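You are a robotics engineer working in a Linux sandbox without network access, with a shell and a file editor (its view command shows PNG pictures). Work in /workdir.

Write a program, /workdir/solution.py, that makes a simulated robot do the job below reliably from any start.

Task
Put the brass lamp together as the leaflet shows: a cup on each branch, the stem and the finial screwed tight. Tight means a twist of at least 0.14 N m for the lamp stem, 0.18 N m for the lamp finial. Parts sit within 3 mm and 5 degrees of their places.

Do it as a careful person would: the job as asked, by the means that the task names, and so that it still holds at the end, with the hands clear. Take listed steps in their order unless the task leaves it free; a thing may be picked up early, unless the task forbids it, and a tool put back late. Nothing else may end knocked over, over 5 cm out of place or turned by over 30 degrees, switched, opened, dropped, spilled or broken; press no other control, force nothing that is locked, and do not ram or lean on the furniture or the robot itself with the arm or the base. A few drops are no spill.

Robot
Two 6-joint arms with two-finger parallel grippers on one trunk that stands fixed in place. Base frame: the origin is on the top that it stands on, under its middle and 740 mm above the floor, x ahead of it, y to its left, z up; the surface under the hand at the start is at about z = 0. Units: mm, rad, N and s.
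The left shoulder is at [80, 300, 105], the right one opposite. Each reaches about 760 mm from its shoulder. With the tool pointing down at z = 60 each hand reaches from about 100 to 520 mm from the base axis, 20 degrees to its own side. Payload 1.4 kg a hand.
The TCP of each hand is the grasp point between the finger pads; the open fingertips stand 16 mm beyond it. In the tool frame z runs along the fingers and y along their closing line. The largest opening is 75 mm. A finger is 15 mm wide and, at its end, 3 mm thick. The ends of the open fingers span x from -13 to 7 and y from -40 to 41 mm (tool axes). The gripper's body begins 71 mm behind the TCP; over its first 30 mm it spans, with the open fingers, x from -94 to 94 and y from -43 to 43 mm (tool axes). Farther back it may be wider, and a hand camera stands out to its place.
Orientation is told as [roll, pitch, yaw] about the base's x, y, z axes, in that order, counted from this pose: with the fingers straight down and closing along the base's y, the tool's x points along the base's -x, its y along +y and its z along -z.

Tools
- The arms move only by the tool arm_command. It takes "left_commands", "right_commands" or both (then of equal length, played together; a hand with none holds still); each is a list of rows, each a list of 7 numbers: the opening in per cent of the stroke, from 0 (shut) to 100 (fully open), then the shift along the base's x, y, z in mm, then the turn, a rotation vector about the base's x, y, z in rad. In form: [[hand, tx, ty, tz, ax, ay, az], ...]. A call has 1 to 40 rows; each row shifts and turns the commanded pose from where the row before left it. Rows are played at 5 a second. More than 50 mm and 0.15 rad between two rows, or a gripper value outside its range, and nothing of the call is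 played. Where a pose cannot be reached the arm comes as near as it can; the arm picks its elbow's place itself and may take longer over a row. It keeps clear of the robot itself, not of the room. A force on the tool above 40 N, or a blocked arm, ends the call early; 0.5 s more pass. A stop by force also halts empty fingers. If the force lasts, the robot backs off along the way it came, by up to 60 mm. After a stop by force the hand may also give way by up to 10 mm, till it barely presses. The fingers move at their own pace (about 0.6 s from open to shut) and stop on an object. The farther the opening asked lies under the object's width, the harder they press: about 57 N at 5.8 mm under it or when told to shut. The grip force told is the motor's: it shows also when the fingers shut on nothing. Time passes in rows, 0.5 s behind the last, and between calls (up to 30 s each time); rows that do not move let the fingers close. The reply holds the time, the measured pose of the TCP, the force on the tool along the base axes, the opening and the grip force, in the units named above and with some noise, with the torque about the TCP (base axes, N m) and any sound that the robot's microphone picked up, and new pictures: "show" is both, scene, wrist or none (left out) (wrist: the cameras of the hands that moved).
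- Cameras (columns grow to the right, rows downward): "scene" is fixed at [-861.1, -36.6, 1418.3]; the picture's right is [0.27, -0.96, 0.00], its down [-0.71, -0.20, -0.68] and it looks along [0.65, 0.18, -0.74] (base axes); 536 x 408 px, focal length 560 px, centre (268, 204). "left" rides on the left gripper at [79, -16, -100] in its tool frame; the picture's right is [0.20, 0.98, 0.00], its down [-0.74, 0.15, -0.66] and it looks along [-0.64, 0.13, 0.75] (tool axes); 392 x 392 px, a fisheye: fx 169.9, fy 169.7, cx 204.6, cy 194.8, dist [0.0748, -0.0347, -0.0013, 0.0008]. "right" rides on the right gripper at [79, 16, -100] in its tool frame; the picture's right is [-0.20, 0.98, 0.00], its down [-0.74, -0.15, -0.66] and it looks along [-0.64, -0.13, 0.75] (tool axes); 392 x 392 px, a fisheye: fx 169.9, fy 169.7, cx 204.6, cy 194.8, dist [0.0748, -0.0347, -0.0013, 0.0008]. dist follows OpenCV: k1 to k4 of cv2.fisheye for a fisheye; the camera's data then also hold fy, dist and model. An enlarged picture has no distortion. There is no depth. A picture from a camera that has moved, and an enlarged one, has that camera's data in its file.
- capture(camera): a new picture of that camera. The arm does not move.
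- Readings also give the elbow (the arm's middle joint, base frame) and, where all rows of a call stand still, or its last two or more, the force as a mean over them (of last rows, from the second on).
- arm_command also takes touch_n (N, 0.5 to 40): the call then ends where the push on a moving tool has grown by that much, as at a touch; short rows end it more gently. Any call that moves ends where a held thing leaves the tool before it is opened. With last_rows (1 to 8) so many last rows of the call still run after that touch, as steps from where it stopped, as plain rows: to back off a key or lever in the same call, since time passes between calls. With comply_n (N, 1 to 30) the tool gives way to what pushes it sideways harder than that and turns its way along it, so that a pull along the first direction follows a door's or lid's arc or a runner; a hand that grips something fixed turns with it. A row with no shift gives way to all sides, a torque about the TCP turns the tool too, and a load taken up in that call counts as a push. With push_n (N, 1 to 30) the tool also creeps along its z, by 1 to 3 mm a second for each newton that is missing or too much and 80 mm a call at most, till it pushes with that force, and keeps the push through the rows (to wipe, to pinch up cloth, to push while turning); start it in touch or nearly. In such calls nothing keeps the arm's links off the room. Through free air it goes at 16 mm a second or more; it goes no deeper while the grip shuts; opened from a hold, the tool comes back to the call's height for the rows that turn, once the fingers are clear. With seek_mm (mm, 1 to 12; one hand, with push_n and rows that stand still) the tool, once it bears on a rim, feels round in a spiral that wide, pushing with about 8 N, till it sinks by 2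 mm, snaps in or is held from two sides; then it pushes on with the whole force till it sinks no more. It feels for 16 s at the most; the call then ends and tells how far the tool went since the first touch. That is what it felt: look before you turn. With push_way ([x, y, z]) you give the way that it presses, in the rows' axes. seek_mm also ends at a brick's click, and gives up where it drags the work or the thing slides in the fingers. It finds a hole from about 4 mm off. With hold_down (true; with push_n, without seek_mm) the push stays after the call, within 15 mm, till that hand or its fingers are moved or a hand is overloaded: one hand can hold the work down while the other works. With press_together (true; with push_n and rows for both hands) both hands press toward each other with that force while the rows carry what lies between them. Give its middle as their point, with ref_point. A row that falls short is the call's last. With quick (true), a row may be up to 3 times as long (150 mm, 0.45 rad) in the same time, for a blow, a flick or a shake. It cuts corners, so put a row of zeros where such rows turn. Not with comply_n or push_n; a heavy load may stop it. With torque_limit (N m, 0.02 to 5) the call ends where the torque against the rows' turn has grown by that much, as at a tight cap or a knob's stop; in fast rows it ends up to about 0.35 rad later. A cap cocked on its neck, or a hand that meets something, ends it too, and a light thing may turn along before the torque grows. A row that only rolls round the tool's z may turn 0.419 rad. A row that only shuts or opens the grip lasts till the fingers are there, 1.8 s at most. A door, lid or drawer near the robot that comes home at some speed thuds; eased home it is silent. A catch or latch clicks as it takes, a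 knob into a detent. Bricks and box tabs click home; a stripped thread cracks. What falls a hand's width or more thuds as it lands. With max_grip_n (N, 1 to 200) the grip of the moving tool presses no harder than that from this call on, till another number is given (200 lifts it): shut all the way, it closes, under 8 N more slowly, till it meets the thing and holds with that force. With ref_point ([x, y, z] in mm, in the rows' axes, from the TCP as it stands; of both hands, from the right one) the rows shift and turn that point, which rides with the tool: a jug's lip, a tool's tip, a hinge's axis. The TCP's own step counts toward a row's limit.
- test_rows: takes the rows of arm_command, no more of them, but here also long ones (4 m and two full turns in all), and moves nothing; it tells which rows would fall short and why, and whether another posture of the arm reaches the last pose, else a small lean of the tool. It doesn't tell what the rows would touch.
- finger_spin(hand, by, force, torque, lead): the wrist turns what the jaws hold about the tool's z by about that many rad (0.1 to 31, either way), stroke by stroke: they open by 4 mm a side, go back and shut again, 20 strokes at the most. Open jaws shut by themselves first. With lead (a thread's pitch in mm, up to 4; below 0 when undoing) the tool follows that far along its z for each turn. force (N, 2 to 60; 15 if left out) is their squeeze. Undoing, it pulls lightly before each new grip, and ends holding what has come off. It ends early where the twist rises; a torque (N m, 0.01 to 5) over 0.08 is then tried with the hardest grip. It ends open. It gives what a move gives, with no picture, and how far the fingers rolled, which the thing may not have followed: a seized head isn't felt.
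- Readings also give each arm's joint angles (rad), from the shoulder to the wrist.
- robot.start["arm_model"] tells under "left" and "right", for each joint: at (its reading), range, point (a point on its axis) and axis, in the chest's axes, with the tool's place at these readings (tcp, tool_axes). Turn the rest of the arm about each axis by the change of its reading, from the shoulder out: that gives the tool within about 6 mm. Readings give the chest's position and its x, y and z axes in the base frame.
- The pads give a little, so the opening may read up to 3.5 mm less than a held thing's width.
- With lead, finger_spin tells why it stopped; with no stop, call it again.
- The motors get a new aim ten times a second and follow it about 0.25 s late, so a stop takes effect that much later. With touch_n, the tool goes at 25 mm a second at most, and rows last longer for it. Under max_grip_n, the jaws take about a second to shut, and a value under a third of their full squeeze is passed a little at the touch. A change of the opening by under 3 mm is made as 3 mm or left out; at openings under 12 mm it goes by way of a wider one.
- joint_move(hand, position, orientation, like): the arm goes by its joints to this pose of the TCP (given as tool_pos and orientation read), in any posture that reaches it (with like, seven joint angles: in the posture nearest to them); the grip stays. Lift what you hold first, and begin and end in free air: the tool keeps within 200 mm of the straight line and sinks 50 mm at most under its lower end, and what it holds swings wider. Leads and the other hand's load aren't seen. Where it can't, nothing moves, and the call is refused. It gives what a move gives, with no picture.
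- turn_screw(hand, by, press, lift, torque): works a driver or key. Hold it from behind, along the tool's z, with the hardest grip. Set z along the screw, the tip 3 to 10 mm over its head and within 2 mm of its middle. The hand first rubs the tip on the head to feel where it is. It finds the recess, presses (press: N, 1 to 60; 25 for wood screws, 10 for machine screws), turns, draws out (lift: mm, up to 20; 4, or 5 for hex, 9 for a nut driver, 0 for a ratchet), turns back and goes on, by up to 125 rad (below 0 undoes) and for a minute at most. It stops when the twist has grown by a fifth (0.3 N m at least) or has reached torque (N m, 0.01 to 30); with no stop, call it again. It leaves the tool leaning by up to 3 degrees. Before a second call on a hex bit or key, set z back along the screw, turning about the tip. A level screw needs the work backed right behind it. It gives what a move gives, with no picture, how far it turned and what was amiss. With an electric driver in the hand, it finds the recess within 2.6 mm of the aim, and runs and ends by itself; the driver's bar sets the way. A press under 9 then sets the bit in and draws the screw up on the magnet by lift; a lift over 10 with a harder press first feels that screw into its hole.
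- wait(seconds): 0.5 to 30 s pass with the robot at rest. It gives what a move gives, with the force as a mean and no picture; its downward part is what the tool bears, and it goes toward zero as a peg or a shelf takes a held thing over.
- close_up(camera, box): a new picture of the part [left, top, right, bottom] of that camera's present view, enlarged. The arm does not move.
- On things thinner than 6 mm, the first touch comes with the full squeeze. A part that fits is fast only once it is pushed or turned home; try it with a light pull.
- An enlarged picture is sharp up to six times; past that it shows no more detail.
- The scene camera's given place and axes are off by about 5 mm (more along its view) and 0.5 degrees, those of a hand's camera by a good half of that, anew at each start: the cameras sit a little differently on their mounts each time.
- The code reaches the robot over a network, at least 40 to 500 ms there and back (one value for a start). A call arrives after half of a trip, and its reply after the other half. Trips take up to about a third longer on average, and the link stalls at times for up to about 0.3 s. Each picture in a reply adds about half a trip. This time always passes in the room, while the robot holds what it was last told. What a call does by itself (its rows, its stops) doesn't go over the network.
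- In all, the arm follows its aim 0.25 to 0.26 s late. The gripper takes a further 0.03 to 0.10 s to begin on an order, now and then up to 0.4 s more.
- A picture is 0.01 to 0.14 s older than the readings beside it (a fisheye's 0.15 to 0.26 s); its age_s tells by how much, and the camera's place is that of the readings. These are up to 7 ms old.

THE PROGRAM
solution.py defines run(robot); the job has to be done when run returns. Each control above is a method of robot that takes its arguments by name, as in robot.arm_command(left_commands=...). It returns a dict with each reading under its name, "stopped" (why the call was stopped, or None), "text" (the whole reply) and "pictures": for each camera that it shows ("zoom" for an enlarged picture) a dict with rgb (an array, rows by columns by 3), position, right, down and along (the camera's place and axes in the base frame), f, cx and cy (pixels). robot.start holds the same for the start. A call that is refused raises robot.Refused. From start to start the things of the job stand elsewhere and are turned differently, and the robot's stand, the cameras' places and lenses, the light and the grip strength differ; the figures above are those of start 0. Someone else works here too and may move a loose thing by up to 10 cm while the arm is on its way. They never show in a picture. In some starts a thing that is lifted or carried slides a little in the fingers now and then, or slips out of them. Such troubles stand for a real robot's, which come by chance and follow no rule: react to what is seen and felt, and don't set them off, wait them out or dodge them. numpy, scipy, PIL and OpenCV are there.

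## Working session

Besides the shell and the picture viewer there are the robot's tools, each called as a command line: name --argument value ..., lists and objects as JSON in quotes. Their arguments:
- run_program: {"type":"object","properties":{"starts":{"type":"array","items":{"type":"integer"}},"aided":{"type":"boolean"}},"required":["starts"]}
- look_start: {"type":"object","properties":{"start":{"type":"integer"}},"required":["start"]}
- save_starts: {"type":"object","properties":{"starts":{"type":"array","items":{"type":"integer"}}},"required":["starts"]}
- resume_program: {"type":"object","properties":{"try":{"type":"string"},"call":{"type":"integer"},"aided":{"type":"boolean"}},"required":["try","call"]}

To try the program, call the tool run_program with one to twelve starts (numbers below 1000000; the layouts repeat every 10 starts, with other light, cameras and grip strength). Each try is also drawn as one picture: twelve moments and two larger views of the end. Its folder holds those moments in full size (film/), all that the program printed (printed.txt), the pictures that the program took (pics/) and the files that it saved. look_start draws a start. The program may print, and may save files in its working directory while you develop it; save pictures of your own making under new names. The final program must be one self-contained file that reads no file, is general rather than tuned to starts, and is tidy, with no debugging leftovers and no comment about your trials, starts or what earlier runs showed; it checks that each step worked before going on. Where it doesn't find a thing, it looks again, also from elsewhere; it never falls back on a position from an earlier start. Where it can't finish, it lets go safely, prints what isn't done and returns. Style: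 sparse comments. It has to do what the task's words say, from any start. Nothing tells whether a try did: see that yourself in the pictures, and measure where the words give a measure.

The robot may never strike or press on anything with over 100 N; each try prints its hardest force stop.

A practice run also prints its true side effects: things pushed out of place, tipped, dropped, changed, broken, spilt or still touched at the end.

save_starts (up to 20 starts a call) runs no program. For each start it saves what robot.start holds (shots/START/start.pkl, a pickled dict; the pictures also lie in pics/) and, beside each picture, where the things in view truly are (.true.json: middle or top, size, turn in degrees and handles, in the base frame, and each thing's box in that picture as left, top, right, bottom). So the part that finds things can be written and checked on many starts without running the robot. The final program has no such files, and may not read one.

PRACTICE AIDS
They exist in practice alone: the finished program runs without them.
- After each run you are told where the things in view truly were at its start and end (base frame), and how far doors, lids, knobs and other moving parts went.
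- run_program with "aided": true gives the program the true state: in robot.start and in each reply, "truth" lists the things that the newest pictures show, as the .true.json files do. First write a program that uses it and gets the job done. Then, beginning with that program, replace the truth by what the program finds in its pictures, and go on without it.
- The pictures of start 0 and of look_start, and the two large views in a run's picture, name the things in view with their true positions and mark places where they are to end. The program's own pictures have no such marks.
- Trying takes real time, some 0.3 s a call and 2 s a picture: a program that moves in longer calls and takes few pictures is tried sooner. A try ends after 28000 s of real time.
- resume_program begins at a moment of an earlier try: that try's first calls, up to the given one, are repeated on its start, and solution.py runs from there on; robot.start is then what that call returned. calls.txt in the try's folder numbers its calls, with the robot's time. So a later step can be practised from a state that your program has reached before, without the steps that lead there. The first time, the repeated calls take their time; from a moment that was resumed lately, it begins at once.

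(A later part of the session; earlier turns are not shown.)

```bash
cd /workdir; cat src/c_vision.py src/d_body.py src/e_belief.py
```

```text
# ---------------------------------------------------------------- pictures

class View:
    """A picture with its camera; T is the camera's pose as told."""

    def __init__(self, picture):
        self.rgb = np.ascontiguousarray(picture['rgb'])
        self.h, self.w = self.rgb.shape[:2]
        self.f, self.centre = picture['f'], np.array([picture['cx'], picture['cy']])
        self.dist = picture.get('dist') if picture.get('model') == 'fisheye' else None
        u, _, v = np.linalg.svd(np.array([picture[k] for k in ('right', 'down', 'along')]).T)
        self.T = pose(u @ v, picture['position'])
        self._tensor, self._maps = None, {}

    def bend(self, t):
        return t * np.polyval([*self.dist[::-1], 1], t * t)

    def project(self, P):
        """Pixel indices of points given in the camera's frame."""
        if self.dist is None:
            xy = P[..., :2] / np.maximum(P[..., 2:], 1.)
        else:
            xy = unit(P[..., :2]) * self.bend(np.arctan2(norm(P[..., :2]), P[..., 2]))[..., None]
        return self.f * xy + self.centre - .5

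    def rays(self, pixels):
        xy = (np.asarray(pixels, float) + .5 - self.centre) / self.f
        if self.dist is None:
            return unit(np.concatenate([xy, np.ones_like(xy[..., :1])], -1))
        grid = np.linspace(0, 1.4, 141)
        t = np.interp(norm(xy), self.bend(grid), grid)[..., None]
        return np.concatenate([unit(xy) * np.sin(t), np.cos(t)], -1)

    def inside(self, u, border=3):
        return (u > border).all(-1) & (u < [self.w - 1 - border, self.h - 1 - border]).all(-1)

    def box_for(self, P, border):
        """The box whose enlargement shows the points P (camera frame)."""
        size = np.array([self.w, self.h])
        if self.dist is None:
            u = np.clip(self.project(P) + .5, 0, size)
            half = np.clip((np.ptp(u, axis=0) / size).max() * (.5 + border), 1 / 14, .5) * size
            middle = np.clip((u.min(0) + u.max(0)) / 2, half, size - half)
            return np.r_[middle - half, middle + half]
        xy = np.clip(P[:, :2] / np.maximum(P[:, 2:], 1.), -1.5, 1.5)
        middle = (xy.min(0) + xy.max(0)) / 2
        wanted = np.r_[middle, max(np.ptp(xy, axis=0).max() * (.5 + border), .17)]
        shape = np.array([(-1, -.3), (1, -.3), (-1, .3), (1, .3)])

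        def miss(box):
            rays = self.rays(box[:2] + box[2] * shape - .5)
            corners = rays[:, :2] / rays[:, 2:]
            return np.r_[(corners.min(0) + corners.max(0)) / 2, np.ptp(corners, axis=0).max() / 2] - wanted

        box = least_squares(miss, np.r_[self.project(np.r_[middle, 1.]), 20.], bounds=([0, 0, 10], [*size, 190])).x
        return np.clip(box[:2] + box[2] * shape[[0, 3]], 0, size).ravel()

    def tensor(self):
        """Colour gradient tensor, relative to the local brightness."""
        if self._tensor is None:
            image = cv2.GaussianBlur(self.rgb.astype(np.float32), (0, 0), .8)
            level = cv2.GaussianBlur(image.mean(2), (0, 0), 8) + 40
            gx, gy = (cv2.Scharr(image, -1, *d) / (32 * level[..., None]) for d in ((1, 0), (0, 1)))
            self._tensor = np.dstack([(gx * gx).sum(2), (gx * gy).sum(2), (gy * gy).sum(2)])
        return self._tensor

    def edge_maps(self, scale):
        """Edge strength in eight directions, on a grid coarser by scale."""
        if scale not in self._maps:
            xx, xy, yy = self.tensor().transpose(2, 0, 1)
            size = np.sqrt(xx + yy)
            sharp = np.maximum(size - .7 * cv2.GaussianBlur(size, (0, 0), 2.5) - .01, 0)
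            strength, direction = sharp / (sharp + .03), np.arctan2(2 * xy, xx - yy)
            maps = []
            for k in range(8):
                m = strength * np.maximum(np.cos(direction - k * np.pi / 4), 0) ** 2
                m = cv2.dilate(m.astype(np.float32), np.ones((scale | 1, scale | 1), np.uint8))
                m = cv2.GaussianBlur(m, (0, 0), .6 * scale)[::scale, ::scale]
                maps.append(m - .5 * cv2.blur(m, (9, 9)))
            self._maps[scale] = np.array(maps)
        return self._maps[scale]

    def peaks(self, u, n, reach):
        """Offsets and strengths of the edges met along the normals n from the pixels u."""
        steps = np.arange(-reach - 1, reach + 2, dtype=np.float32)
        t = n[:, ::-1] * [-1, 1]
        tensor = 0
        for side in (-1.5, 0, 1.5):
            at = ((u + side * t)[:, None] + steps[:, None] * n[:, None]).astype(np.float32)
            tensor = tensor + cv2.remap(self.tensor(), at, None, cv2.INTER_LINEAR) / 3
        c2, s2 = (n[:, :1] ** 2 - n[:, 1:] ** 2), 2 * n[:, :1] * n[:, 1:]
        g = np.sqrt(np.maximum((tensor[..., 0] - tensor[..., 2]) * c2 + 2 * tensor[..., 1] * s2, 0))
        a, b, c = g[:, :-2], g[:, 1:-1], g[:, 2:]
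        curve = np.maximum(2 * b - a - c, 1e-9)
        offsets = steps[1:-1] + np.clip((c - a) / (2 * curve), -.5, .5)
        size = np.maximum(np.minimum(b, 5 * curve) - .015, 0)
        strength = np.where((b >= a) & (b > c), size / (size + .05), 0)
        best = np.argsort(-strength, 1)[:, :5]
        return np.take_along_axis(offsets, best, 1), np.take_along_axis(strength, best, 1)


def visible_edges(view, shape, T, others=()):
    """The edges of a shape at pose T (camera frame) that neither it nor the others hide."""
    eye = inv(T)[:3, 3]
    p, m, out, use, contour = shape.candidates(eye)
    P = apply(T, p)
    index = np.flatnonzero(use & (P[:, 2] > 15) & view.inside(view.project(P)))
    probe = p[index] + .25 * out[index] + .4 * unit(eye - p[index])
    seen = ~shape.hides(eye, probe)
    for other, S in others:
        back = inv(S)
        seen[seen] = ~other.hides(back[:3, 3], apply(back @ T, probe[seen]))
    index = index[seen]
    return p[index], m[index], contour[index], index


def linearise(view, T, p, m):
    """Pixels, image normals and the pixel shift along them for a twist of the shape."""
    P, M = apply(T, p), m @ T[:3, :3].T
    gain = view.f / (P[:, 2] * norm(M[:, :2]))
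    return view.project(P), unit(M[:, :2]), np.c_[m, np.cross(p, m)] * gain[:, None]


def slide(view, u, n, reach, scale):
    """Edge score for each shift of the pixels u within reach, and the grid's half width."""
    maps = view.edge_maps(scale)
    r = int(np.ceil(reach / scale))
    padded = np.pad(maps, ((0, 0), (r, r + 1), (r, r + 1)))
    channel = np.round(np.arctan2(n[:, 1], n[:, 0]) / (np.pi / 8)).astype(int) % 8
    score = np.zeros((2 * r + 1, 2 * r + 1), np.float32)
    for k, (x, y) in zip(channel, np.round(u / scale).astype(int)):
        score += padded[k, y:y + 2 * r + 1, x:x + 2 * r + 1]
    return score / max(len(u), 1), r


class Fit:
    """A shape's pose in the camera's frame, the information on its twist, and the share of edges found."""

    def __init__(self, T, info=np.zeros((6, 6)), quality=0., count=0):
        self.T, self.info, self.quality, self.count = T, info, quality, count


def refine(view, shape, T, prior, cov, others=(), widths=(3., 2., 1.3, .9, .7)):
    stiffness = np.linalg.inv(cov)
    for width in widths:
        p, m, contour, _ = visible_edges(view, shape, T, others)
        if len(p) < 12:
            return Fit(T)
        u, n, J = linearise(view, T, p, m)
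        offsets, strength = view.peaks(u, n, int(3 * width + 2))
        share = np.where(contour, 1., .6)
        away, d = untwist(inv(prior) @ T), np.zeros(6)
        for _ in range(6):
            w = strength * np.exp(-.5 * ((offsets - (J @ d)[:, None]) / width) ** 2)
            total = w.sum(1)
            weight = share * total / (total + .25) / (3 * width ** 2)
            info = J.T @ (J * weight[:, None])
            pull = J.T @ (weight * (w * offsets).sum(1) / (total + 1e-9))
            d = np.linalg.solve(info + stiffness, pull - stiffness @ away)
        T = T @ twist(d)
    found = w.max(1) / (w.max(1) + .15)
    return Fit(T, info, (share * found).sum() / share.sum(), len(p))


def fit(view, shape, prior, cov, others=(), tries=3, fan=True):
    """Fits a shape near its prior pose (camera frame): a search over turns and shifts, then all six freedoms."""
    p, m, _, _ = visible_edges(view, shape, prior, others)
    if len(p) < 12:
        return Fit(prior)
    u, n, J = linearise(view, prior, p, m)
    centre = p.mean(0)
    P = apply(prior, centre)
    lever = prior[:3, :3] @ np.c_[np.eye(3), -skew(centre)]
    G = view.f / P[2] * np.c_[np.eye(2), -P[:2] / P[2]] @ lever
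    S = G @ cov @ G.T
    gain = cov @ G.T @ np.linalg.inv(S)
    rest = cov - gain @ G @ cov
    blur = np.sqrt(((J @ rest) * J).sum(1).mean())
    if fan and blur > 7:
        size, axes = np.linalg.eigh(rest)
        root = axes * np.sqrt(np.maximum(size, 0))
        widest = root @ np.linalg.svd(J @ root, full_matrices=False)[2][0]
        fits = [fit(view, shape, prior @ twist(k * widest), cov - .85 * np.outer(widest, widest), others, 2, False)
                for k in (0, -.7, .7, -1.5, 1.5)]
        return max(fits, key=lambda f: f.quality * f.count ** .2)
    reach = min(3 * np.sqrt(np.linalg.eigvalsh(S).max()), 150) + 2
    scale = int(np.clip(max(blur, reach / 30), 1, 4))
    pick = slice(None, None, 1 + len(u) // 500)
    score, r = slide(view, u[pick], n[pick], reach, scale)
    grid = np.dstack(np.meshgrid(*[np.arange(-r, r + 1) * scale] * 2))
    score = score * np.exp(-.02 * ((grid @ np.linalg.inv(S + 4 * np.eye(2))) * grid).sum(2))
    tops = (score >= cv2.dilate(score, np.ones((5, 5), np.uint8))) & (score >= .7 * score.max())
    starts = grid[tops][np.argsort(-score[tops])[:tries]]
    first = float(np.clip(blur, 1.5, 6))
    widths = [w for w in (6., 4., 2.8, 2.) if w < first * 1.3] + [1.4, 1., .7]
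    fits = [refine(view, shape, prior @ twist(gain @ s), prior, cov, others, widths) for s in starts]
    return max(fits, key=lambda f: f.quality, default=Fit(prior))
# ---------------------------------------------------------------- the robot's build

SIDES = {'left': 1, 'right': -1}
DOWN = np.diag([-1., 1., -1.])
LOW = np.array([-2.583, -1.536, .53, -1.536, .33, -2.059])
HIGH = np.array([2.583, 2.059, 3.054, 1.536, 2.81, 2.059])
AXES = (2, 1, 1, 1, 0, 2)
ZEROS = np.array([0, 0, 1, 1, 1, 0]) * np.pi / 2
LINKS = np.array([(0, 0, 0), (20, 0, 0), (0, 0, 264), (245, 0, 60), (0, 0, -74), (0, 0, 0)])
TOOL = pose(DOWN, (-44, 0, -166.3))
STROKE = 75.


def chain(base, q):
    """The frames of the six links and the tool, for any array of joint angles."""
    q = np.asarray(q, float) - ZEROS
    c, s, T, frames = np.cos(q), np.sin(q), base, []
    for k, axis in enumerate(AXES):
        step = np.zeros(q.shape[:-1] + (4, 4))
        i, j = (axis + 1) % 3, (axis + 2) % 3
        step[..., axis, axis] = step[..., 3, 3] = 1
        step[..., i, i] = step[..., j, j] = c[..., k]
        step[..., j, i], step[..., i, j], step[..., :3, 3] = s[..., k], -s[..., k], LINKS[k]
        frames.append(T := T @ step)
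    return np.stack(frames + [T @ TOOL], -3)


def joint_axes(frames):
    return np.stack([frames[..., k, :3, axis] for k, axis in enumerate(AXES)], -2)


def joint_steps(frames):
    """The turns of the joints that shift the tool by a millimetre along x, y and z."""
    axes = joint_axes(frames)
    J = np.concatenate([np.cross(axes, frames[..., 6:, :3, 3] - frames[..., :6, :3, 3]) / 1000, axes], -1)
    return np.linalg.solve(J @ np.swapaxes(J, -1, -2) + .015 ** 2 * np.eye(6), J[..., :3]) / 1000


def solve(base, T):
    """Joint angles for any array of tool poses; nan where out of reach."""
    W = inv(base) @ T @ inv(TOOL)
    x, y, z = np.moveaxis(W[..., :3, 3], -1, 0)
    turn = np.arctan2(y, x)
    c, s = np.cos(turn)[..., None], np.sin(turn)[..., None]
    ahead, aside = c * W[..., 0, :3] + s * W[..., 1, :3], c * W[..., 1, :3] - s * W[..., 0, :3]
    pitch = np.arctan2(ahead[..., 2], W[..., 2, 2])
    u, v = np.hypot(x, y) - 20 + 74 * np.sin(pitch), z + 74 * np.cos(pitch)
    forearm = np.hypot(245, 60)
    k = (u * u + v * v - 264 ** 2 - forearm ** 2) / (2 * 264 * forearm)
    bend = np.arccos(np.where(np.abs(k) < 1, k, np.nan))
    q1 = np.arctan2(u, v) - np.arctan2(forearm * np.sin(bend), 264 + forearm * k)
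    q2 = bend + np.arctan2(60, 245)
    return np.stack([turn, q1, q2, pitch + np.pi - q1 - q2, np.arccos(np.clip(aside[..., 2], -1, 1)),
                     np.arctan2(aside[..., 0], aside[..., 1])], -1)


def leeway(q):
    """How far the joints are from their stops."""
    return np.nan_to_num(np.minimum(q - LOW, HIGH - q).min(-1), nan=-9)


def beads(a, b, radius, gap=None):
    """A row of balls (x, y, z, radius) from a to b."""
    n = int(np.ceil(norm(np.subtract(b, a)) / (gap or radius))) + 1
    return np.c_[np.linspace(a, b, n), np.full(n, radius)]


def finger_balls():
    rows = []
    for z in (14.5, 12, 9, 5.5, 1.5, -3, -8, -14, -21, -29, -38, -50):
        r = np.interp(z, (-52, -10, 16), (10.5, 3.3, 1.5))
        back = np.interp(z, (-50, -40, -28, -10, 16), (-92, -53, -37, -20, 2.5))
        y = .04 * (16 - z) + r
        rows.append(beads((7.3 - r, y, z), (min(back + r, 7.3 - r), y, z), r, 1.5 * r + .5))
    return np.vstack(rows)


FINGER = finger_balls()
PALM = np.vstack([beads((-84, y, -71), (-2, y, -71), 12, 14) for y in (-30, -15, 0, 15, 30)]
                 + [beads((-44, 0, -100), (-44, 0, -165), 32, 22), beads((-80, -10, -92), (-80, 10, -92), 16)])
LIMBS = {0: beads((0, 0, -90), (12, 0, 0), 45, 30),
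         1: np.vstack([beads((0, 0, 50), (0, 0, 220), 35, 28), beads((0, -14, 264), (0, 14, 264), 44)]),
         2: np.vstack([beads((20, 0, 55), (190, 0, 60), 34, 28), beads((245, -10, 60), (245, 10, 60), 38)]),
         3: np.vstack([beads((50, 0, -74), (66, 0, -74), 37), beads((20, 0, -25), (50, 0, -45), 30)])}
MAST = np.vstack([beads((0, 0, 10), (-5, 0, 50), 56), beads((-5, 0, 85), (-155, 0, 560), 30, 24), beads((-155, 0, 560), (-155, 0, 720), 40)])


def hand_balls(opening, eye):
    """The fingers, the palm and the camera on its stalk, in the tool's frame."""
    finger = FINGER + [0, opening / 2, 0, 0]
    stalk = np.array([-10, 0, -114, 8]) + np.arange(9)[:, None] / 8 * np.r_[eye + [16, 0, 107], 0]
    stalk[-1, 3] = 17
    return np.vstack([finger, finger * [1, -1, 1, 1], PALM, stalk])


def moved(T, balls):
    """Balls carried by any array of poses."""
    centres = balls[:, :3] @ np.swapaxes(T[..., :3, :3], -1, -2) + T[..., None, :3, 3]
    return np.concatenate([centres, np.broadcast_to(balls[:, 3:], centres.shape[:-1] + (1,))], -1)


class Balls:
    """Balls as something that blocks the view."""

    def __init__(self, balls):
        self.balls = balls

    def hides(self, eye, points):
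        c, d = self.balls[:, :3] - eye, points - eye
        length = norm(d)[:, None]
        along = np.clip(unit(d) @ c.T, 0, length)
        miss = (c * c).sum(1) - 2 * along * (unit(d) @ c.T) + along ** 2
        return ((miss < self.balls[:, 3] ** 2) & (along < length) & (norm(c) > self.balls[:, 3] + 12)).any(1)
# ---------------------------------------------------------------- what is believed about poses

class Belief:
    """One Kalman filter over the poses of things, of the cameras and the arms' errors."""

    def __init__(self):
        self.P, self.members = np.zeros((0, 0)), []

    def add(self, member, cov):
        n = len(self.P)
        self.members.append(member)
        self.P = np.pad(self.P, (0, len(cov)))
        self.P[n:, n:] = cov
        return slice(n, len(self.P))

    def relative(self, a, b):
        """The pose of b in a (None: the table's frame) and its Jacobian."""
        if a is None:
            return b.T, adjoint(inv(b.T)) @ b.jacobian()
        return inv(a.T) @ b.T, adjoint(inv(b.T)) @ (b.jacobian() - a.jacobian())

    def expect(self, a, b):
        T, H = self.relative(a, b)
        return T, H @ self.P @ H.T

    def absorb(self, a, b, best, info, noise):
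        """Takes in a fit whose most likely pose, under the expectation widened by noise, is best."""
        total = np.zeros(len(self.P))
        for _ in range(3):
            T, H = self.relative(a, b)
            S = H @ self.P @ H.T + noise
            K = self.P @ H.T @ np.linalg.inv(S)
            step = K @ (untwist(inv(T) @ best) + H @ total) - total
            total += step
            for member in self.members:
                member.nudge(step[member.index])
        self.P -= K @ (S - np.linalg.inv(np.linalg.inv(S) + info)) @ K.T
        self.P = (self.P + self.P.T) / 2

    def measure(self, a, b, seen, info):
        noise = spread(.02, .02)
        T, S = self.expect(a, b)
        d = np.linalg.solve(np.linalg.inv(S + noise) + info, info @ untwist(inv(T) @ seen))
        self.absorb(a, b, T @ twist(d), info, noise)


class Frame:
    """An uncertain pose, fixed to a parent frame or to the table."""

    def __init__(self, belief, parent, local, cov):
        self.belief, self.parent, self.local = belief, parent, local
        self.index = belief.add(self, cov)

    @property
    def T(self):
        return self.parent.T @ self.local if self.parent else self.local

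    def nudge(self, d):
        self.local = self.local @ twist(d)

    def jacobian(self):
        J = self.parent.jacobian() if self.parent else np.zeros((6, len(self.belief.P)))
        J[:, self.index] += adjoint(self.T)
        return J

    def loosen(self, cov):
        self.belief.P[self.index, self.index] += cov

    def reset(self, parent, local, cov):
        self.parent, self.local = parent, local
        self.belief.P[self.index] = self.belief.P[:, self.index] = 0
        self.loosen(cov)

    def attach(self, parent, cov):
        """Stays where it is, but rides on parent from now on."""
        self.local, H = self.belief.relative(parent, self)
        self.parent, P = parent, self.belief.P
        P[self.index] = H @ P
        P[:, self.index] = P @ H.T
        self.loosen(cov)
```

```bash
cd /workdir; cat src/f_arm.py src/g_world.py
```

```text
# ---------------------------------------------------------------- an arm

WANDER = np.array([.07, .06, .06, .1, .1, .1]) * DEG


class Arm:
    """Readings, commands and the errors between the read and the true pose of one arm."""

    def __init__(self, robot, belief, side):
        self.robot, self.belief, self.side = robot, belief, side
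        self.told_base = shift(60, 300 * SIDES[side], 105)
        self.base = Frame(belief, None, self.told_base, spread(2, (.5, 1.1, .4)))
        # joint offsets, their give under load, a shift of the tool, and offsets that change with each move
        self.errors = np.zeros(21)
        self.errors[9:11] = .5 * DEG
        sizes = np.r_[.4, .6, .6, 3.5, 2, 2.5, 0, .25, .2, .3, .35, .2] * DEG
        self.index = belief.add(self, np.diag(np.r_[sizes, 11, 6, 5, WANDER] ** 2))
        self.q, self.held, self.load, self.calibrated = None, None, 0., False
        self.note(robot.start)
        self.aim, self.opening = self.read.copy(), self.width
        self.view = View(robot.start['pictures'][side])
        self.mount = inv(self.read) @ self.view.T
        self.camera = Frame(belief, self, self.mount, spread(2.5, .4))

    def nudge(self, d):
        self.errors += d

    def weight(self, frames):
        """The torque of the hand's weight and its load about each joint (N m)."""
        mass = np.array([-44, 0, -90, 1.]) + self.load * np.array([0, 0, 0, 1])
        lever = frames[..., 6:, :3, :] @ mass - mass[3] * frames[..., :6, :3, 3]
        return (np.cross(lever, [0, 0, -.01]) * joint_axes(frames)).sum(-1)

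    def loosen(self, factor):
        part = slice(self.index.stop - 6, self.index.stop)
        self.belief.P[part, part] += factor * np.diag(WANDER ** 2)

    def offsets(self, q):
        e, frames = self.errors, chain(self.told_base, q)
        return e[:6] + e[6:12] * self.weight(frames) + joint_steps(frames) @ e[12:15] + e[15:]

    def lagging(self, q):
        """How many rows the joints need to follow each step of a list of readings."""
        steps = joint_steps(chain(self.told_base, q)) @ self.errors[12:15]
        return np.nan_to_num(np.abs(np.diff(steps, axis=0)).max(1)) / .02

    def frames(self, q):
        """The true frames of the links at the joint readings q."""
        return chain(self.base.T, q + self.offsets(q))

    def joints(self, T, rounds=1):
        """The joint readings at which the tool truly has the pose T."""
        aim = shift(*-self.errors[12:15]) @ T
        for _ in range(rounds):
            q = solve(self.base.T, aim) - self.errors[:6]
            aim = T @ np.linalg.inv(self.frames(q)[..., 6, :, :]) @ aim
        bent = solve(self.base.T, T)[..., 2:3] > .36
        return np.where(bent, solve(self.base.T, aim) - self.errors[:6], np.nan)

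    @property
    def T(self):
        return self.frames(self.q)[6]

    def jacobian(self):
        frames, told = self.frames(self.q), chain(self.told_base, self.q)
        screws = np.c_[np.cross(frames[:6, :3, 3], joint_axes(frames)), joint_axes(frames)].T
        J = self.base.jacobian()
        J[:, self.index] = np.c_[screws, screws * self.weight(told), screws @ joint_steps(told), screws]
        return J

    def balls(self, q, opening):
        """The hand and the links as balls, for any array of joint readings."""
        frames = self.frames(q)
        hand = moved(frames[..., 6, :, :], hand_balls(opening, self.mount[:3, 3]))
        return np.concatenate([hand] + [moved(frames[..., k, :, :], b) for k, b in LIMBS.items()], -2)

    def set_read(self, T):
        q = solve(self.told_base, T)
        if np.isnan(q).any():
            return
        if self.q is not None:
            travel = np.abs(q - self.q)
            keep = np.exp(-travel / .3 - norm(travel) / 2)
            P, part = self.belief.P, slice(self.index.stop - 6, self.index.stop)
            self.errors[15:] *= keep
            P[part] *= keep[:, None]
            P[:, part] *= keep
            P[part, part] += np.diag(WANDER ** 2 * (1 - keep ** 2))
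        self.read, self.q = T, q

    def note(self, reply):
        reading = {key[len(self.side) + 1:]: value for key, value in reply.items() if key.startswith(self.side + '_')}
        self.set_read(pose(Rotation.from_euler('xyz', reading['orientation']).as_matrix() @ DOWN, reading['tool_pos']))
        self.width, self.squeeze = reading['grip_width'], reading['gripper_force']
        self.force = np.array(reading.get('mean force', reading['contact_force']))
        self.torque = np.array(reading['wrist_torque'])

    def rows(self, poses, openings=None):
        """The argument that commands these read poses, a row each."""
        per_cent = np.clip(100 * np.broadcast_to(openings or self.opening, len(poses)) / STROKE, 0, 100)
        return {self.side + '_commands': [np.r_[hand, b[:3, 3] - a[:3, 3], rotvec(b[:3, :3] @ a[:3, :3].T)].tolist()
                                          for hand, a, b in zip(per_cent, [self.aim] + poses, poses)]}

    def send(self, poses, openings=None, **options):
        reply = self.robot.arm_command(**self.rows(poses, openings), **options)
        self.note(reply)
        stopped = reply['stopped'] or next((key for key in reply if 'out of reach' in key), None)
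        self.aim = self.read.copy() if stopped else poses[-1]
        return stopped

    def accepts(self, poses):
        """Tells whether the robot would go all the way through these read poses."""
        some = poses[::-1][::1 + len(poses) // 38][::-1]
        return not any('fall short' in key for key in self.robot.test_rows(**self.rows(some)))

    def play(self, poses, rest=0, trust=.5, **options):
        """Commands the read poses, a row each; tells why the call was stopped, if it was."""
        poses = poses + poses[-1:] * rest
        for first in range(0, len(poses), 40):
            if stopped := self.send(poses[first:first + 40], **options):
                return stopped
        lag = untwist(inv(self.aim) @ self.read)
        self.aim = self.aim @ twist(lag * trust * np.repeat([1, .5], 3))

    def paced(self, start, goal, mm):
        """The read poses of a straight joint move, a row each, easing in and out."""
        dense = densify(np.array([start, goal]), .01)
        T = chain(self.told_base, dense)[:, 6]
        turn = norm(Rotation.from_matrix(T[1:, :3, :3] @ T[:-1, :3, :3].transpose(0, 2, 1)).as_rotvec())
        cost = np.max([norm(np.diff(T[:, :3, 3], axis=0)) / mm, turn / .12, np.abs(np.diff(dense, axis=0)).max(1) / .15,
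                       self.lagging(dense)], 0)
        length = np.r_[0, np.cumsum(cost + 1e-9)]
        ramp = np.arange(1, int(length[-1]) + 3.)
        pace = np.minimum(1, .4 * np.minimum(ramp, ramp[::-1]))
        while pace.sum() < length[-1]:
            pace = np.insert(pace, len(pace) // 2, 1.)
        share = np.interp(np.cumsum(pace) / pace.sum() * length[-1], length, np.linspace(0, 1, len(dense)))
        return list(chain(self.told_base, start + share[:, None] * (goal - start))[:, 6])

    def course(self, path):
        """The read poses that lead through a list of joint readings."""
        start = solve(self.told_base, self.aim)
        path = [self.q if np.isnan(start).any() else start, *path]
        return [T for a, b in zip(path, path[1:]) for T in self.paced(a, b, 26 if self.held else 40)]

    def glide(self, *goals, mm=8., rad=.05, **options):
        """Moves the tool along straight lines through true poses."""
        q = self.joints(np.array(goals), 3)
        if leeway(q).min() < -.025:
            return 'out of reach'
        poses = [self.aim]
        for goal, rows in zip(chain(self.told_base, q)[:, 6], self.lagging(np.vstack([self.q, q]))):
            start = poses[-1]
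            d = untwist(inv(start) @ goal)
            n = int(np.ceil(max(norm(d[:3]) / mm, norm(d[3:]) / rad, rows, 1e-3)))
            poses += [start @ twist(d * k / n) for k in range(1, n + 1)]
        return self.play(poses[1:], **options)

    def open(self, opening):
        self.opening = min(opening, STROKE)
        self.send([self.aim] * 3)

    def shut(self, width):
        """Closes gently on something of this width, then grips; tells whether it is there."""
        self.opening = 0
        self.send([self.aim] * 5, [width + 4, max(width - 2.5, 0), 0, 0, 0])
        trace('gripped', width, self.width, self.squeeze)
        return max(width - 6, 1.5) < self.width < width + 4

    def hold(self, thing):
        self.held, self.load, self.held_width = thing, MASS[thing.kind] if thing else 0., self.width

    def still_holds(self):
        return self.width > max(1.5, .4 * self.held_width)


def densify(path, step):
    counts = np.ceil(np.abs(np.diff(path, axis=0)).max(1) / step + 1e-9).astype(int)
    return np.vstack([path[:1]] + [np.linspace(a, b, n + 1)[1:] for a, b, n in zip(path, path[1:], counts)])
# ---------------------------------------------------------------- the room

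SURFACE = {kind: shape.surface(3. if shape.radius > 100 else 2.) for kind, shape in SHAPES.items()}
LEAFLET_POINTS = LEAFLET.surface(7.)
TREES = {kind: cKDTree(points) for kind, points in SURFACE.items()}
CARGO = {kind: np.pad(shape.surface(5.), ((0, 0), (0, 1))) for kind, shape in SHAPES.items()}


def about(shape, T, cov):
    """A covariance of moves about a shape's middle along the table's axes, as one of its twists."""
    A = adjoint(inv(T) @ shift(*apply(T, shape.middle)))
    return A @ cov @ A.T


class Thing(Frame):
    def __init__(self, belief, kind, T, cov):
        super().__init__(belief, None, T, cov)
        self.kind, self.seat, self.seats = kind, None, {}
        self.propped, self.handy, self.moves, self.trust = False, False, 0, 1.

    @property
    def shape(self):
        return SHAPES[self.kind]

    @property
    def middle(self):
        return apply(self.T, self.shape.middle)

    @property
    def lift(self):
        """How far it must be raised to come free."""
        return JOINTS[self.kind][2] + 12 if isinstance(self.parent, Thing) else 25

    def moved_from(self, T):
        ends = self.shape.hull if self.kind == 'branch' else self.shape.hull * EZ
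        return norm(apply(self.T, ends) - apply(T, ends)).max()

    def freedom(self, mm, degrees):
        """The covariance of a small move; a thing on the table stays on it."""
        flat = not (self.parent or self.propped)
        return about(self.shape, self.T, spread(mm * np.array([1, 1, .02 ** flat]), degrees * np.array([.02 ** flat, .02 ** flat, 1])))


class World:
    def __init__(self, robot):
        self.robot, self.belief = robot, Belief()
        self.arms = {side: Arm(robot, self.belief, side) for side in SIDES}
        self.view = View(robot.start['pictures']['scene'])
        self.camera = Frame(self.belief, None, self.view.T, spread((5, 5, 9), .55))
        self.table = Frame(self.belief, None, np.eye(4), spread(0, 0))
        self.things, self.rng = [], np.random.default_rng(1)
        self.leaflet = self.wall = self.edges = self.last_seen = None
        # the tool's pose in the step under way, those at which steps failed, and the failures in a row
        self.attempt, self.failed, self.setbacks = None, [], 0

    @property
    def foot(self):
        return next((t for t in self.things if t.kind == 'foot'), None)

    @property
    def held(self):
        return [arm.held for arm in self.arms.values() if arm.held]

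    @property
    def props(self):
        return [apply(self.leaflet.T, LEAFLET_POINTS)] if self.leaflet else []

    @property
    def planes(self):
        return [np.r_[-self.wall.T[:3, 0], self.wall.T[:3, 0] @ self.wall.T[:3, 3]]] if self.wall else []

    @property
    def focus(self):
        return self.foot.middle if self.foot else np.mean([t.middle for t in self.things] + [[350, 0, 60]], 0)

    def other(self, arm):
        return next(a for a in self.arms.values() if a is not arm)

    def forget(self, thing):
        """Drops a thing that is not where it was believed to be."""
        self.things.remove(thing)
        self.last_seen = thing.middle
        if thing.seat:
            thing.seat.part, thing.seat.done = None, False

    def margin(self, points):
        """How far points lie inside the table's edge."""
        return -(points[..., :2] @ self.edges[:, :2].T + self.edges[:, 2]).max(-1)

    def enlarge(self, arm, points, border=.12):
        """A close-up of these points from an arm's camera or (None) the scene's."""
        eye = arm or self
        box = eye.view.box_for(apply(inv(eye.camera.T), points), border)
        reply = self.robot.close_up(camera=arm.side if arm else 'scene', box=box.tolist())
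        view = View(reply['pictures']['zoom'])
        if arm:
            arm.set_read(view.T @ inv(arm.mount))
        return view

    def blockers(self, camera, thing):
        """What may stand between a camera and a thing."""
        back, eye = inv(camera.T), camera.T[:3, 3]
        ray = unit(thing.middle - eye)
        others = [(t.shape, back @ t.T) for t in self.things if t is not thing
                  and norm(np.cross(t.middle - eye, ray)) < t.shape.radius + thing.shape.radius]
        balls = np.vstack([arm.balls(arm.q, arm.width) for arm in self.arms.values()])
        near = norm(np.cross(balls[:, :3] - eye, ray)) < balls[:, 3] + thing.shape.radius
        return others + [(Balls(balls[near] + [0, 0, 0, .7]), back)]

    def study(self, arm, view, thing, least=.42):
        """Fits a thing in a picture and takes the fit in, if it is good."""
        camera = (arm or self).camera
        others = self.blockers(camera, thing)
        for again in (False, True):
            prior, cov = self.belief.expect(camera, thing)
            sight = np.r_[inv(prior)[:3, 3], 0, 0, 0]
            noise = spread(.12, .15) + np.outer(sight, sight) * (.003 if arm else .006) ** 2
            found = fit(view, thing.shape, prior, cov + noise, others)
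            d = untwist(inv(prior) @ found.T)
            found.surprise = np.sqrt(d @ np.linalg.solve(cov + noise, d))
            found.good = found.quality > least
            trace('study', self, arm, view, thing, prior, found)
            if again or not found.good or found.surprise < 3.5:
                break
            for mover in {arm, thing.parent} & set(self.arms.values()):
                mover.loosen(found.surprise ** 2 / 4)
            if arm and thing.kind in MASS and not thing.parent and found.surprise > 4.5:
                thing.propped = True
                thing.loosen(thing.freedom(2, 3))
            thing.loosen(thing.freedom(.1 * found.surprise, .15 * found.surprise))
        if found.good:
            self.belief.absorb(camera, thing, found.T, found.info, noise)
        return found

    def outline(self, arm, thing):
        """Points that enclose a thing, wherever it may be."""
        _, cov = self.belief.expect((arm or self).camera, thing)
        doubt = 2 * np.sqrt(np.diag(cov)[:3].max())
        hull = thing.shape.hull
        return apply(thing.T, hull + doubt * unit(hull - thing.shape.middle))

    def look(self, arm, *things, points=None, least=.42):
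        view = self.enlarge(arm, np.vstack([self.outline(arm, t) for t in things]) if points is None else points)
        return [self.study(arm, view, t, least).good for t in things]


class Space:
    """Tells how far an arm, with what it holds, stays clear of the rest."""

    def __init__(self, world, arm, without=(), extra=()):
        self.arm, self.planes, self.failed, self.shy = arm, world.planes, world.failed, 0
        things = [t for t in world.things if t not in without and t is not arm.held]
        self.parts = cKDTree(np.vstack([apply(t.T, SURFACE[t.kind]) for t in things] + list(extra) + [[0, 0, -999]]))
        self.props = cKDTree(np.vstack(world.props + [[0, 0, -999]]))
        other = world.other(arm)
        self.balls = MAST if other in without else np.vstack([other.balls(other.q, other.width), MAST])

    def gap(self, balls, far=30.):
        """The clearance of any array of sets of balls, up to far."""
        centres, radii = balls[..., :3], balls[..., 3]
        gaps = np.minimum(centres[..., 2] - radii + np.where((radii > 0) & (radii < 4), 4, 1.5), far)
        for plane in self.planes:
            gaps = np.minimum(gaps, centres @ plane[:3] + plane[3] - radii)
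        for group in (radii < 6, radii >= 6):
            if group.any():
                reach = radii[group].max() + far
                for tree, doubt in ((self.parts, 0), (self.props, 4)):
                    d = tree.query(centres[group], distance_upper_bound=reach + doubt)[0]
                    gaps[group] = np.minimum(gaps[group], d - radii[group] - doubt)
        flat = centres.reshape(-1, 3)
        low, high = flat.min(0) - 50 - far, flat.max(0) + 50 + far
        near = self.balls[((self.balls[:, :3] + self.balls[:, 3:] > low) & (self.balls[:, :3] - self.balls[:, 3:] < high)).all(1)]
        if len(near):
            d = cdist(flat, near[:, :3]) - near[:, 3]
            gaps = np.minimum(gaps, d.min(1).reshape(radii.shape) - radii - 8)
        return gaps.min(-1)

    def clearance(self, q, opening, cargo=None, far=30.):
        """The clearance at joint readings q; cargo are balls in the tool's frame."""
        arm, q = self.arm, np.atleast_2d(q)
        frames = arm.frames(q)
        hand = hand_balls(opening, arm.mount[:3, 3])
        balls = moved(frames[:, 6], hand if cargo is None else np.vstack([hand, cargo]))
        limbs = {k: moved(frames[:, k], b) for k, b in LIMBS.items()}
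        gaps = self.gap(np.concatenate([balls, limbs[1], limbs[2], limbs[3]], 1), far)
        coarse = np.concatenate([balls[:, :2 * len(FINGER):7], balls[:, 2 * len(FINGER):len(hand)], balls[:, len(hand)::9]], 1)
        coarse = coarse[:, coarse[0, :, 3] < 30]
        # the robot keeps a margin of its own round its body
        own = [limbs[0], limbs[1], limbs[2][:, :-2], np.broadcast_to(MAST[:8], (len(q), 8, 4))]
        own = np.concatenate([b + [0, 0, 0, m + self.shy] for b, m in zip(own, (30, 13, 5, 18))], 1)
        d = norm(coarse[:, :, None, :3] - own[:, None, :, :3]) - coarse[:, :, None, 3] - own[:, None, :, 3]
        return np.minimum(gaps, 4 * d.min((1, 2)))


def cargo_of(thing, grip):
    return moved(grip, CARGO[thing.kind])


def waypoints(arm, ends, rng):
    """Joint readings above, behind and between the two ends of a move."""
    poses = []
    for _ in range(260):
        share = rng.choice([0, 1, rng.random()])
        T = arm.frames(ends[0] + share * (ends[1] - ends[0]))[6]
        out, size = unit((T[:3, 3] - arm.base.T[:3, 3]) * [1, 1, 0]), rng.uniform(.1, 1)
        turn = rot(np.cross(out, EZ) * rng.uniform(0, size) + rng.normal(size=3) * .15 * size)
        step = EZ * rng.uniform(100, 240) - out * rng.uniform(-40, 160) + rng.normal(size=3) * 50
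        poses.append(pose(turn @ T[:3, :3], T[:3, 3] + size * step))
    for T in arm.frames(ends)[:, 6]:
        poses += [shift(*d * way) @ T for d in (20, 45, 80) for way in (EZ, -T[:3, 2], unit(EZ - T[:3, 2]))]
    lifted = [q + [0, -back, back - up, up / 2, 0, 0] for q in ends for back, up in ((.15, .1), (.3, .25), (.55, .45))]
    stray = ends[rng.integers(2, size=60)] + rng.normal(size=(60, 6)) * [.4, .3, .3, .4, .3, .5] - [0, .3, 0, 0, 0, 0]
    q = np.vstack([arm.joints(np.array(poses), 0), np.clip(np.vstack([lifted, stray]), LOW + .05, HIGH - .05)])
    return q[leeway(q) > .02]


def find_path(space, start, goal, opening, cargo):
    """A list of joint readings from start to goal that keeps clear, or None."""
    ends, rng = np.array([start, goal]), np.random.default_rng()

    def height(q):
        balls = moved(space.arm.frames(q)[:, 6], hand_balls(opening, space.arm.mount[:3, 3]))
        return (balls[..., 2] - balls[..., 3]).min(1)

    tight, low = space.clearance(ends, opening, cargo) - .5, height(ends) - 2

    def usable(q, margin):
        away = np.abs(q[:, None] - ends).max(2)
        need = np.minimum((tight + 3 * margin * np.maximum(away - .03, 0)).min(1), margin)
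        floor = np.minimum((low + 12 * margin * np.maximum(away - .12, 0)).min(1), 62)
        return (height(q) >= floor) & (space.clearance(q, opening, cargo, margin) >= need)

    def free(a, b, margin):
        q = densify(np.array([a, b]), .035)
        return all(usable(q[k::4], margin).all() for k in (2, 0, 1, 3) if k < len(q))

    def way_out(q):
        for _ in range(9):
            steps = q + unit(rng.normal(size=(40, 6))) * [.07, .07, .09, .14, .14, .14]
            gaps = space.clearance(steps, opening, cargo, 32)
            best = np.argmax(gaps + .1 * np.minimum(height(steps), 90) - 99 * (leeway(steps) < 0))
            yield (q := steps[best])
            if gaps[best] > 30:
                break

    if free(start, goal, 14):
        return [start, goal]
    for margin in (14, 11, 7):
        q = waypoints(space.arm, ends, rng)
        q = np.vstack([ends, *way_out(start), *way_out(goal)] + [part[usable(part, margin + 3)] for part in np.array_split(q, 8)])
        cost, excess = norm((q[:, None] - q) * [1.3, 1.3, 1, .6, .5, .3]), np.maximum(height(q) - low.max() - 30, 0)
        cost = cost + .4 * cost ** 2 + .1 + .002 * (excess[:, None] + excess)
        cost[0, 1] = cost[1, 0] = np.inf
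        checked = set()
        for _ in range(150):
            before, path = dijkstra(cost, indices=0, return_predecessors=True)[1], [1]
            while before[path[0]] >= 0:
                path.insert(0, before[path[0]])
            if path[0] != 0:
                break
            for a, b in set(zip(path, path[1:])) - checked:
                if not free(q[a], q[b], margin):
                    alike = np.exp(-(norm(q - q[a])[:, None] ** 2 + norm(q - q[b]) ** 2) / .2)
                    cost += .3 * (alike + alike.T)
                    cost[a, b] = cost[b, a] = np.inf
                    break
                checked.add((a, b))
            else:
                for k in path[1:-1]:
                    if free(q[path[path.index(k) - 1]], q[path[path.index(k) + 1]], margin + 2):
                        path.remove(k)
                return list(q[path])
```

```bash
cd /workdir; cat src/h_moves.py src/i_grasps.py
```

```text
# ---------------------------------------------------------------- moving about

FOLDED = ((-.5, 1.75, 1.3, np.pi / 2, 0), (-.75, 1.9, 1.45, np.pi / 2, 0))


class Trouble(Exception):
    """A step did not work."""


def must(stopped):
    if stopped:
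        raise Trouble(stopped)


def travel(world, arm, goal):
    """Takes the arm to the joint readings goal on a free path; a folded arm swings round high up."""
    cargo = cargo_of(arm.held, arm.held.local) if arm.held else None
    space, opening = Space(world, arm), max(arm.opening, arm.width)
    folded = [min(norm(np.array(FOLDED) - q[1:])) < .15 for q in (arm.q, goal)]
    via = np.r_[goal[0], arm.q[1:]] if folded[0] else np.r_[arm.q[0], goal[1:]]
    for space.shy in (0, 12, 25):
        path = None
        if any(folded) and abs(goal[0] - arm.q[0]) > .5 and space.clearance(via, opening, cargo)[0] > 20:
            legs = [find_path(space, a, b, opening, cargo) for a, b in ((arm.q, via), (via, goal))]
            path = legs[0] + legs[1][1:] if all(legs) else None
        path = path or find_path(space, arm.q, goal, opening, cargo)
        if path is None:
            break
        poses = arm.course(path[1:])
        if arm.accepts(poses):
            return must(arm.play(poses, rest=1))
        trace('refused path', space.shy)
    raise Trouble('no free path')


def viewpoints(world, arm, target, distance, margin, height):
    """Joint readings from which the camera sees the target past the fingers."""
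    rng, poses = world.rng, []
    for _ in range(200):
        R = rz(heading(target - arm.base.T[:3, 3]) + rng.normal() * .7) @ ry(-rng.uniform(0, 1.2)) @ rz(rng.uniform(-1.9, 1.9)) @ DOWN
        ray = unit([rng.uniform(-.4, .15), rng.uniform(-.3, .3), 1])
        poses.append(pose(R, target - R @ (arm.mount[:3, 3] + ray * rng.uniform(*distance))))
    q = arm.joints(np.array(poses))
    q = q[leeway(q) > .08]
    balls = arm.balls(q, arm.opening)[:, :2 * len(FINGER) + len(PALM) + 9]
    q = q[(balls[..., 2] - balls[..., 3]).min(1) > height]
    return q[Space(world, arm).clearance(q, arm.opening, far=margin + 5) > margin] if len(q) else q


def go_to_any(world, arm, choices):
    for q in choices[:4]:
        try:
            travel(world, arm, q)
            return True
        except Trouble:
            pass
    return False


def calibrate(world, arm):
    """Looks at the foot from varied postures to learn the arm's errors."""
    seen, good = [arm.q], 0
    for _ in range(16):
        q = viewpoints(world, arm, world.foot.middle, *(((200, 330), 45, 100) if good < 2 else ((170, 300), 25, 80)))
        if len(q) and go_to_any(world, arm, q[np.argsort(.45 * norm(q - arm.q) - cdist(q, seen).min(1))]):
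            seen.append(arm.q)
            good += world.look(arm, world.foot)[0]
        if good == 10:
            break
    if good < 4:
        raise Trouble('the hand camera does not see the foot')
    arm.calibrated = True
    trace('calibrated', arm.side, good, arm.errors[:12] / DEG, arm.errors[12:15], untwist(inv(arm.told_base) @ arm.base.T) / [1, 1, 1, DEG, DEG, DEG])


def prepare(world, arm):
    """Calibrates an arm before its first work; tells whether that was due."""
    if arm.calibrated:
        return False
    make_room(world, arm, world.foot.middle)
    calibrate(world, arm)
    return True


def park(world, arm, least=0.):
    """Folds an arm up where it is out of the way, swung round by at least least."""
    q = np.array([(a, *rest) for a in np.arange(-120, 121, 15) * DEG for rest in FOLDED])
    q = q[(Space(world, arm).clearance(q, arm.opening, far=45) > 40) & (np.abs(q[:, 0] - arm.q[0]) >= least)]
    balls = arm.balls(q, arm.opening)
    busy = np.array([world.focus, world.other(arm).base.T[:3, 3] / 3 + [150, 0, 0]])
    room = norm(balls[:, :, None, :2] - busy[:, :2]).min((1, 2))
    sights = world.focus + world.rng.normal(size=(60, 3)) * [70, 70, 40]
    cost = [Balls(b).hides(world.camera.T[:3, 3], sights).mean() for b in balls] - np.minimum(room, 300) / 200 + .3 * np.abs(q[:, 0])
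    if len(q) and np.abs(arm.q - q[np.argmin(cost)]).max() > .1:
        go_to_any(world, arm, q[np.argsort(cost)])


def make_room(world, arm, *places):
    """Parks the other arm if it is near these places."""
    other = world.other(arm)
    way = np.vstack([beads(arm.base.T[:3, 3], p, 50) for p in places])
    if cdist(other.balls(other.q, other.width)[:2 * len(FINGER) + len(PALM), :2], way[:, :2]).min() < 200:
        park(world, other)


def settle(arm, goal, tolerance=.5, tries=4):
    """Brings the tool to the true pose goal in short, slow steps."""
    for _ in range(tries):
        must(arm.glide(goal, mm=2.5, rad=.03, trust=.7))
        if norm(arm.T[:3, 3] - goal[:3, 3]) < tolerance:
            break
# ---------------------------------------------------------------- choosing grasps

# where a part may be pinched: point, closing line, width, how far the faces reach round the point, merit
PINCHES = dict(
    branch=[((0, 0, 39), EY, 5.6, 5, 6), ((21, 0, 39), EY, 5.6, 3, 2), ((76.3, 0, 24), EY, 5.6, 3, -2),
            ((76.3, 0, 24), EX, 7.4, 2, -3), ((0, 0, 22), EX, 13.7, 2.5, -1),
            ((21, 0, 39.3), EZ, 7.4, 2, -2), ((59, 0, 11.8), EZ, 7.3, 2.5, -2)]
    + [((76.3, 0, 36), rz(a * DEG) @ EX, 22, 0, -abs(a) / 20) for a in (-60, -30, 0, 30, 60, 90)]
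    + [((76.3, 0, 43.5), rz(a * DEG) @ EX, 7.1, .5, -5) for a in range(0, 180, 45)],
    cup=[((0, 0, 28.5), EY, 45.5, 3, 4), ((0, 0, 3), EY, 23.8, 2, -6)],
    dish=[((0, 0, 6), EY, 59, 3, 4)],
    spacer=[((0, 0, 11), EY, 35.6, 2, 4), ((11, 0, 11), EZ, 22, 2, -3)],
    bowl=[((0, 0, 16), EY, 22, 2, 4)],
    stem=[((0, 0, 46), EY, 29, 2, 4), ((0, 0, 74), EY, 27.8, 1, 0), ((0, 0, 6), EY, 32, 2, -4), ((0, 0, 100), EY, 7, 1, -9)],
    finial=[((0, 0, 8), EY, 26, 2, 4), ((0, 0, 32), EY, 23.6, 1, 1), ((0, 0, 29), EZ, 58, 1, -7)],
)
# where on the pads: point in the tool's frame, its distance from their edges, merit
PADS = (((1, 0, 4), 6.3, 2), ((3, 0, 9), 4.3, 1), ((4, 0, 12.3), 3.3, -1), ((4.8, 0, 14.3), 1.7, -4))
SPINS = np.array([pose(rz(a)) for a in np.arange(0, 360, 10) * DEG])
SKEWS = np.array([-12, 12, -24, 24]) * DEG
CORNERS = np.array([(7.3, 0, 16, 1), (2.5, 0, 16, 1), (-92, 0, -50, 1)])
PLAY = 16.


class Grasps:
    """Tool poses G in a part's frame that pinch it."""

    def __init__(self, kind, G, width, merit, taken=False):
        self.kind, self.G, self.width, self.merit, self.taken = kind, np.array(G), np.array(width), np.array(merit), taken


def grasps_of(kind):
    rows, tree = [], TREES[kind]
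    for point, closing, width, slack, merit in PINCHES[kind]:
        balls = hand_balls(width + 7, np.array([79, 0, -100]))
        for line in (closing, -closing) if kind == 'branch' or closing is EZ else (closing,):
            for a in np.arange(0, 360, 10) * DEG:
                ahead = rot(line * a) @ (EX if closing is EZ else EZ)
                R = np.c_[np.cross(line, ahead), line, ahead]
                shown = R[:, 0] @ (SHAPES[kind].middle - point) > 15
                for pad, edge, bonus in PADS:
                    G = pose(R, point - R @ pad)
                    b = moved(G, balls)
                    if (tree.query(b[:, :3], distance_upper_bound=40)[0] - b[:, 3]).min() > 2.5:
                        rows.append((G, width, merit + bonus + 1.5 * shown - 4 * max(4.3 - edge - slack, 0)))
    return Grasps(kind, *zip(*rows))


GRASPS = {kind: grasps_of(kind) for kind in PINCHES}


def backed(T, distance):
    """Tool poses drawn back from a part, between straight up and along the fingers."""
    up = EZ - T[..., :3, 1] * T[..., 2:3, 1]
    B = T.copy()
    B[..., :3, 3] += distance * unit(.8 * up - T[..., :3, 2])
    return B


def raised(T, height):
    return shift(z=height) @ T


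class Stop:
    """The ways an arm can come to a part at the pose T with open fingers, and lift it by rise.

    tools[g, s] is grasp g in its variant s: spun about a round part, or askew on one that will turn into line."""

    def __init__(self, space, grasps, T, rise, askew=False):
        self.space, self.arm, self.grasps, self.T, self.rise = space, space.arm, grasps, T, rise
        kind = grasps.kind
        if kind != 'branch':
            T = T @ pose(rz(heading(T[2, :2]))) @ SPINS
        tools = T.reshape(-1, 4, 4) @ grasps.G[:, None]
        turns = [np.zeros(3)]
        if askew and (kind == 'branch' or kind in ('stem', 'finial') and abs(self.T[2, 2]) < .5):
            turns += [a * axis for a in SKEWS for axis in ([EZ, self.T[:3, 0]] if kind == 'branch' else [EZ])]
        self.skew = np.repeat(norm(np.array(turns)), tools.shape[1])
        pinch = tools[..., :3, :] @ [3, 0, 9, 1]
        tools = np.array([pose(rot(turn)) @ tools for turn in turns])
        tools[..., :3, 3] += pinch - tools[..., :3, :] @ [3, 0, 9, 1]
        tools = np.concatenate(tools, 1)
        self.tools, self.hope, self.known = tools, np.full(tools.shape[:2], -np.inf), {}
        lowest = (tools[..., 2, :] @ CORNERS.T).min(-1) - np.abs(tools[..., 2, 1]) * (grasps.width[:, None] + PLAY) / 2
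        bulk = np.minimum(tools[..., 2, :] @ [-44, 0, -120, 1] - 36, tools[..., 2, :] @ np.r_[self.arm.mount[:3, 3] + [6, 0, -7], 1] - 18)
        may = np.nonzero((lowest > -1) & (bulk > 0))
        room = np.full(len(may[0]), 9.)
        for way in (lambda t: raised(t, rise), lambda t: backed(t, 30), lambda t: t):
            may, room = tuple(k[room > .05] for k in may), room[room > .05]
            q = self.arm.joints(way(tools[may]), 0)
            room = np.minimum(room, leeway(q))
        self.hope[may] = np.where(room > .05, 16 * np.minimum(room, .25) - 8 * np.abs(tools[may][:, 2, 1]) - 1.5 * np.abs(q[:, 4] - 1.57)
                                  - .6 * np.abs(q[:, 5]) - 18 * self.skew[may[1]], -np.inf)
        for F in space.failed:
            alike = np.exp(((tools[..., :3, :3] * F[:3, :3]).sum((-1, -2)) - 3) / .12)
            self.hope -= 6 * alike * (norm(tools[..., :3, 3] - F[:3, 3]) < 30)

    def opening(self, g, s):
        return min(self.grasps.width[g] + PLAY + 30 * self.skew[s], STROKE)

    def gap(self, g, s):
        if (g, s) not in self.known:
            T, opening = self.tools[g, s], self.opening(g, s)
            way = np.array([T, backed(T, 10), backed(T, 30), raised(T, self.rise)])
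            balls = moved(inv(self.T) @ way[:3], hand_balls(opening, self.arm.mount[:3, 3]))
            gap = (TREES[self.grasps.kind].query(balls[..., :3], distance_upper_bound=30)[0] - balls[..., 3]).min() * 1.5
            gap = max(gap, 6) if self.grasps.taken else gap
            for part in (way[:1], way[2:]):
                if gap > 2.5:
                    q = self.arm.joints(part)
                    gap = min(gap, self.space.clearance(q, opening, far=10).min()) if leeway(q).min() > .03 else 0
            self.known[g, s] = gap
        return self.known[g, s]

    def best(self, g, least=-np.inf):
        """The score and the variant that suit grasp g best."""
        top, variant = least, None
        for s in np.argsort(-self.hope[g])[:24]:
            if self.hope[g, s] + 7 <= top + .5 or self.hope[g, s] == -np.inf:
                break
            gap = self.gap(g, s)
            if gap > 2.5 and self.hope[g, s] + .7 * gap > top:
                top, variant = self.hope[g, s] + .7 * gap, s
        return top, variant

    def feasible(self, least=-27.):
        merit = self.grasps.merit
        return any(self.best(g, least - merit[g])[1] is not None for g in np.argsort(-merit - self.hope.max(1)))


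class InHand:
    """Stands for the first stop when the thing is held already."""

    def __init__(self, arm):
        self.arm, self.hope = arm, np.zeros((1, 1))
        self.grasps = Grasps(arm.held.kind, [inv(arm.held.local)], [arm.width], [6], True)

    def best(self, g, least):
        return 7, 0


class Leg:
    """One carry: the grasp g that serves best at both stops, with its variants i and j."""

    def __init__(self, first, second, least=-20.):
        self.first, self.second, self.arm, self.score, self.g = first, second, first.arm, least, None
        merit = first.grasps.merit
        onward = second.hope.max(1) + 0 * merit
        hope = merit + first.hope.max(1) + onward
        for g in np.argsort(-hope):
            if hope[g] + 14 <= self.score + 1:
                break
            a, i = first.best(g, self.score - merit[g] - onward[g] - 7)
            if i is not None:
                b, j = second.best(g, self.score - merit[g] - a)
                if j is not None:
                    self.score, self.g, self.i, self.j = merit[g] + a + b, g, i, j

    def __bool__(self):
        return self.g is not None
```

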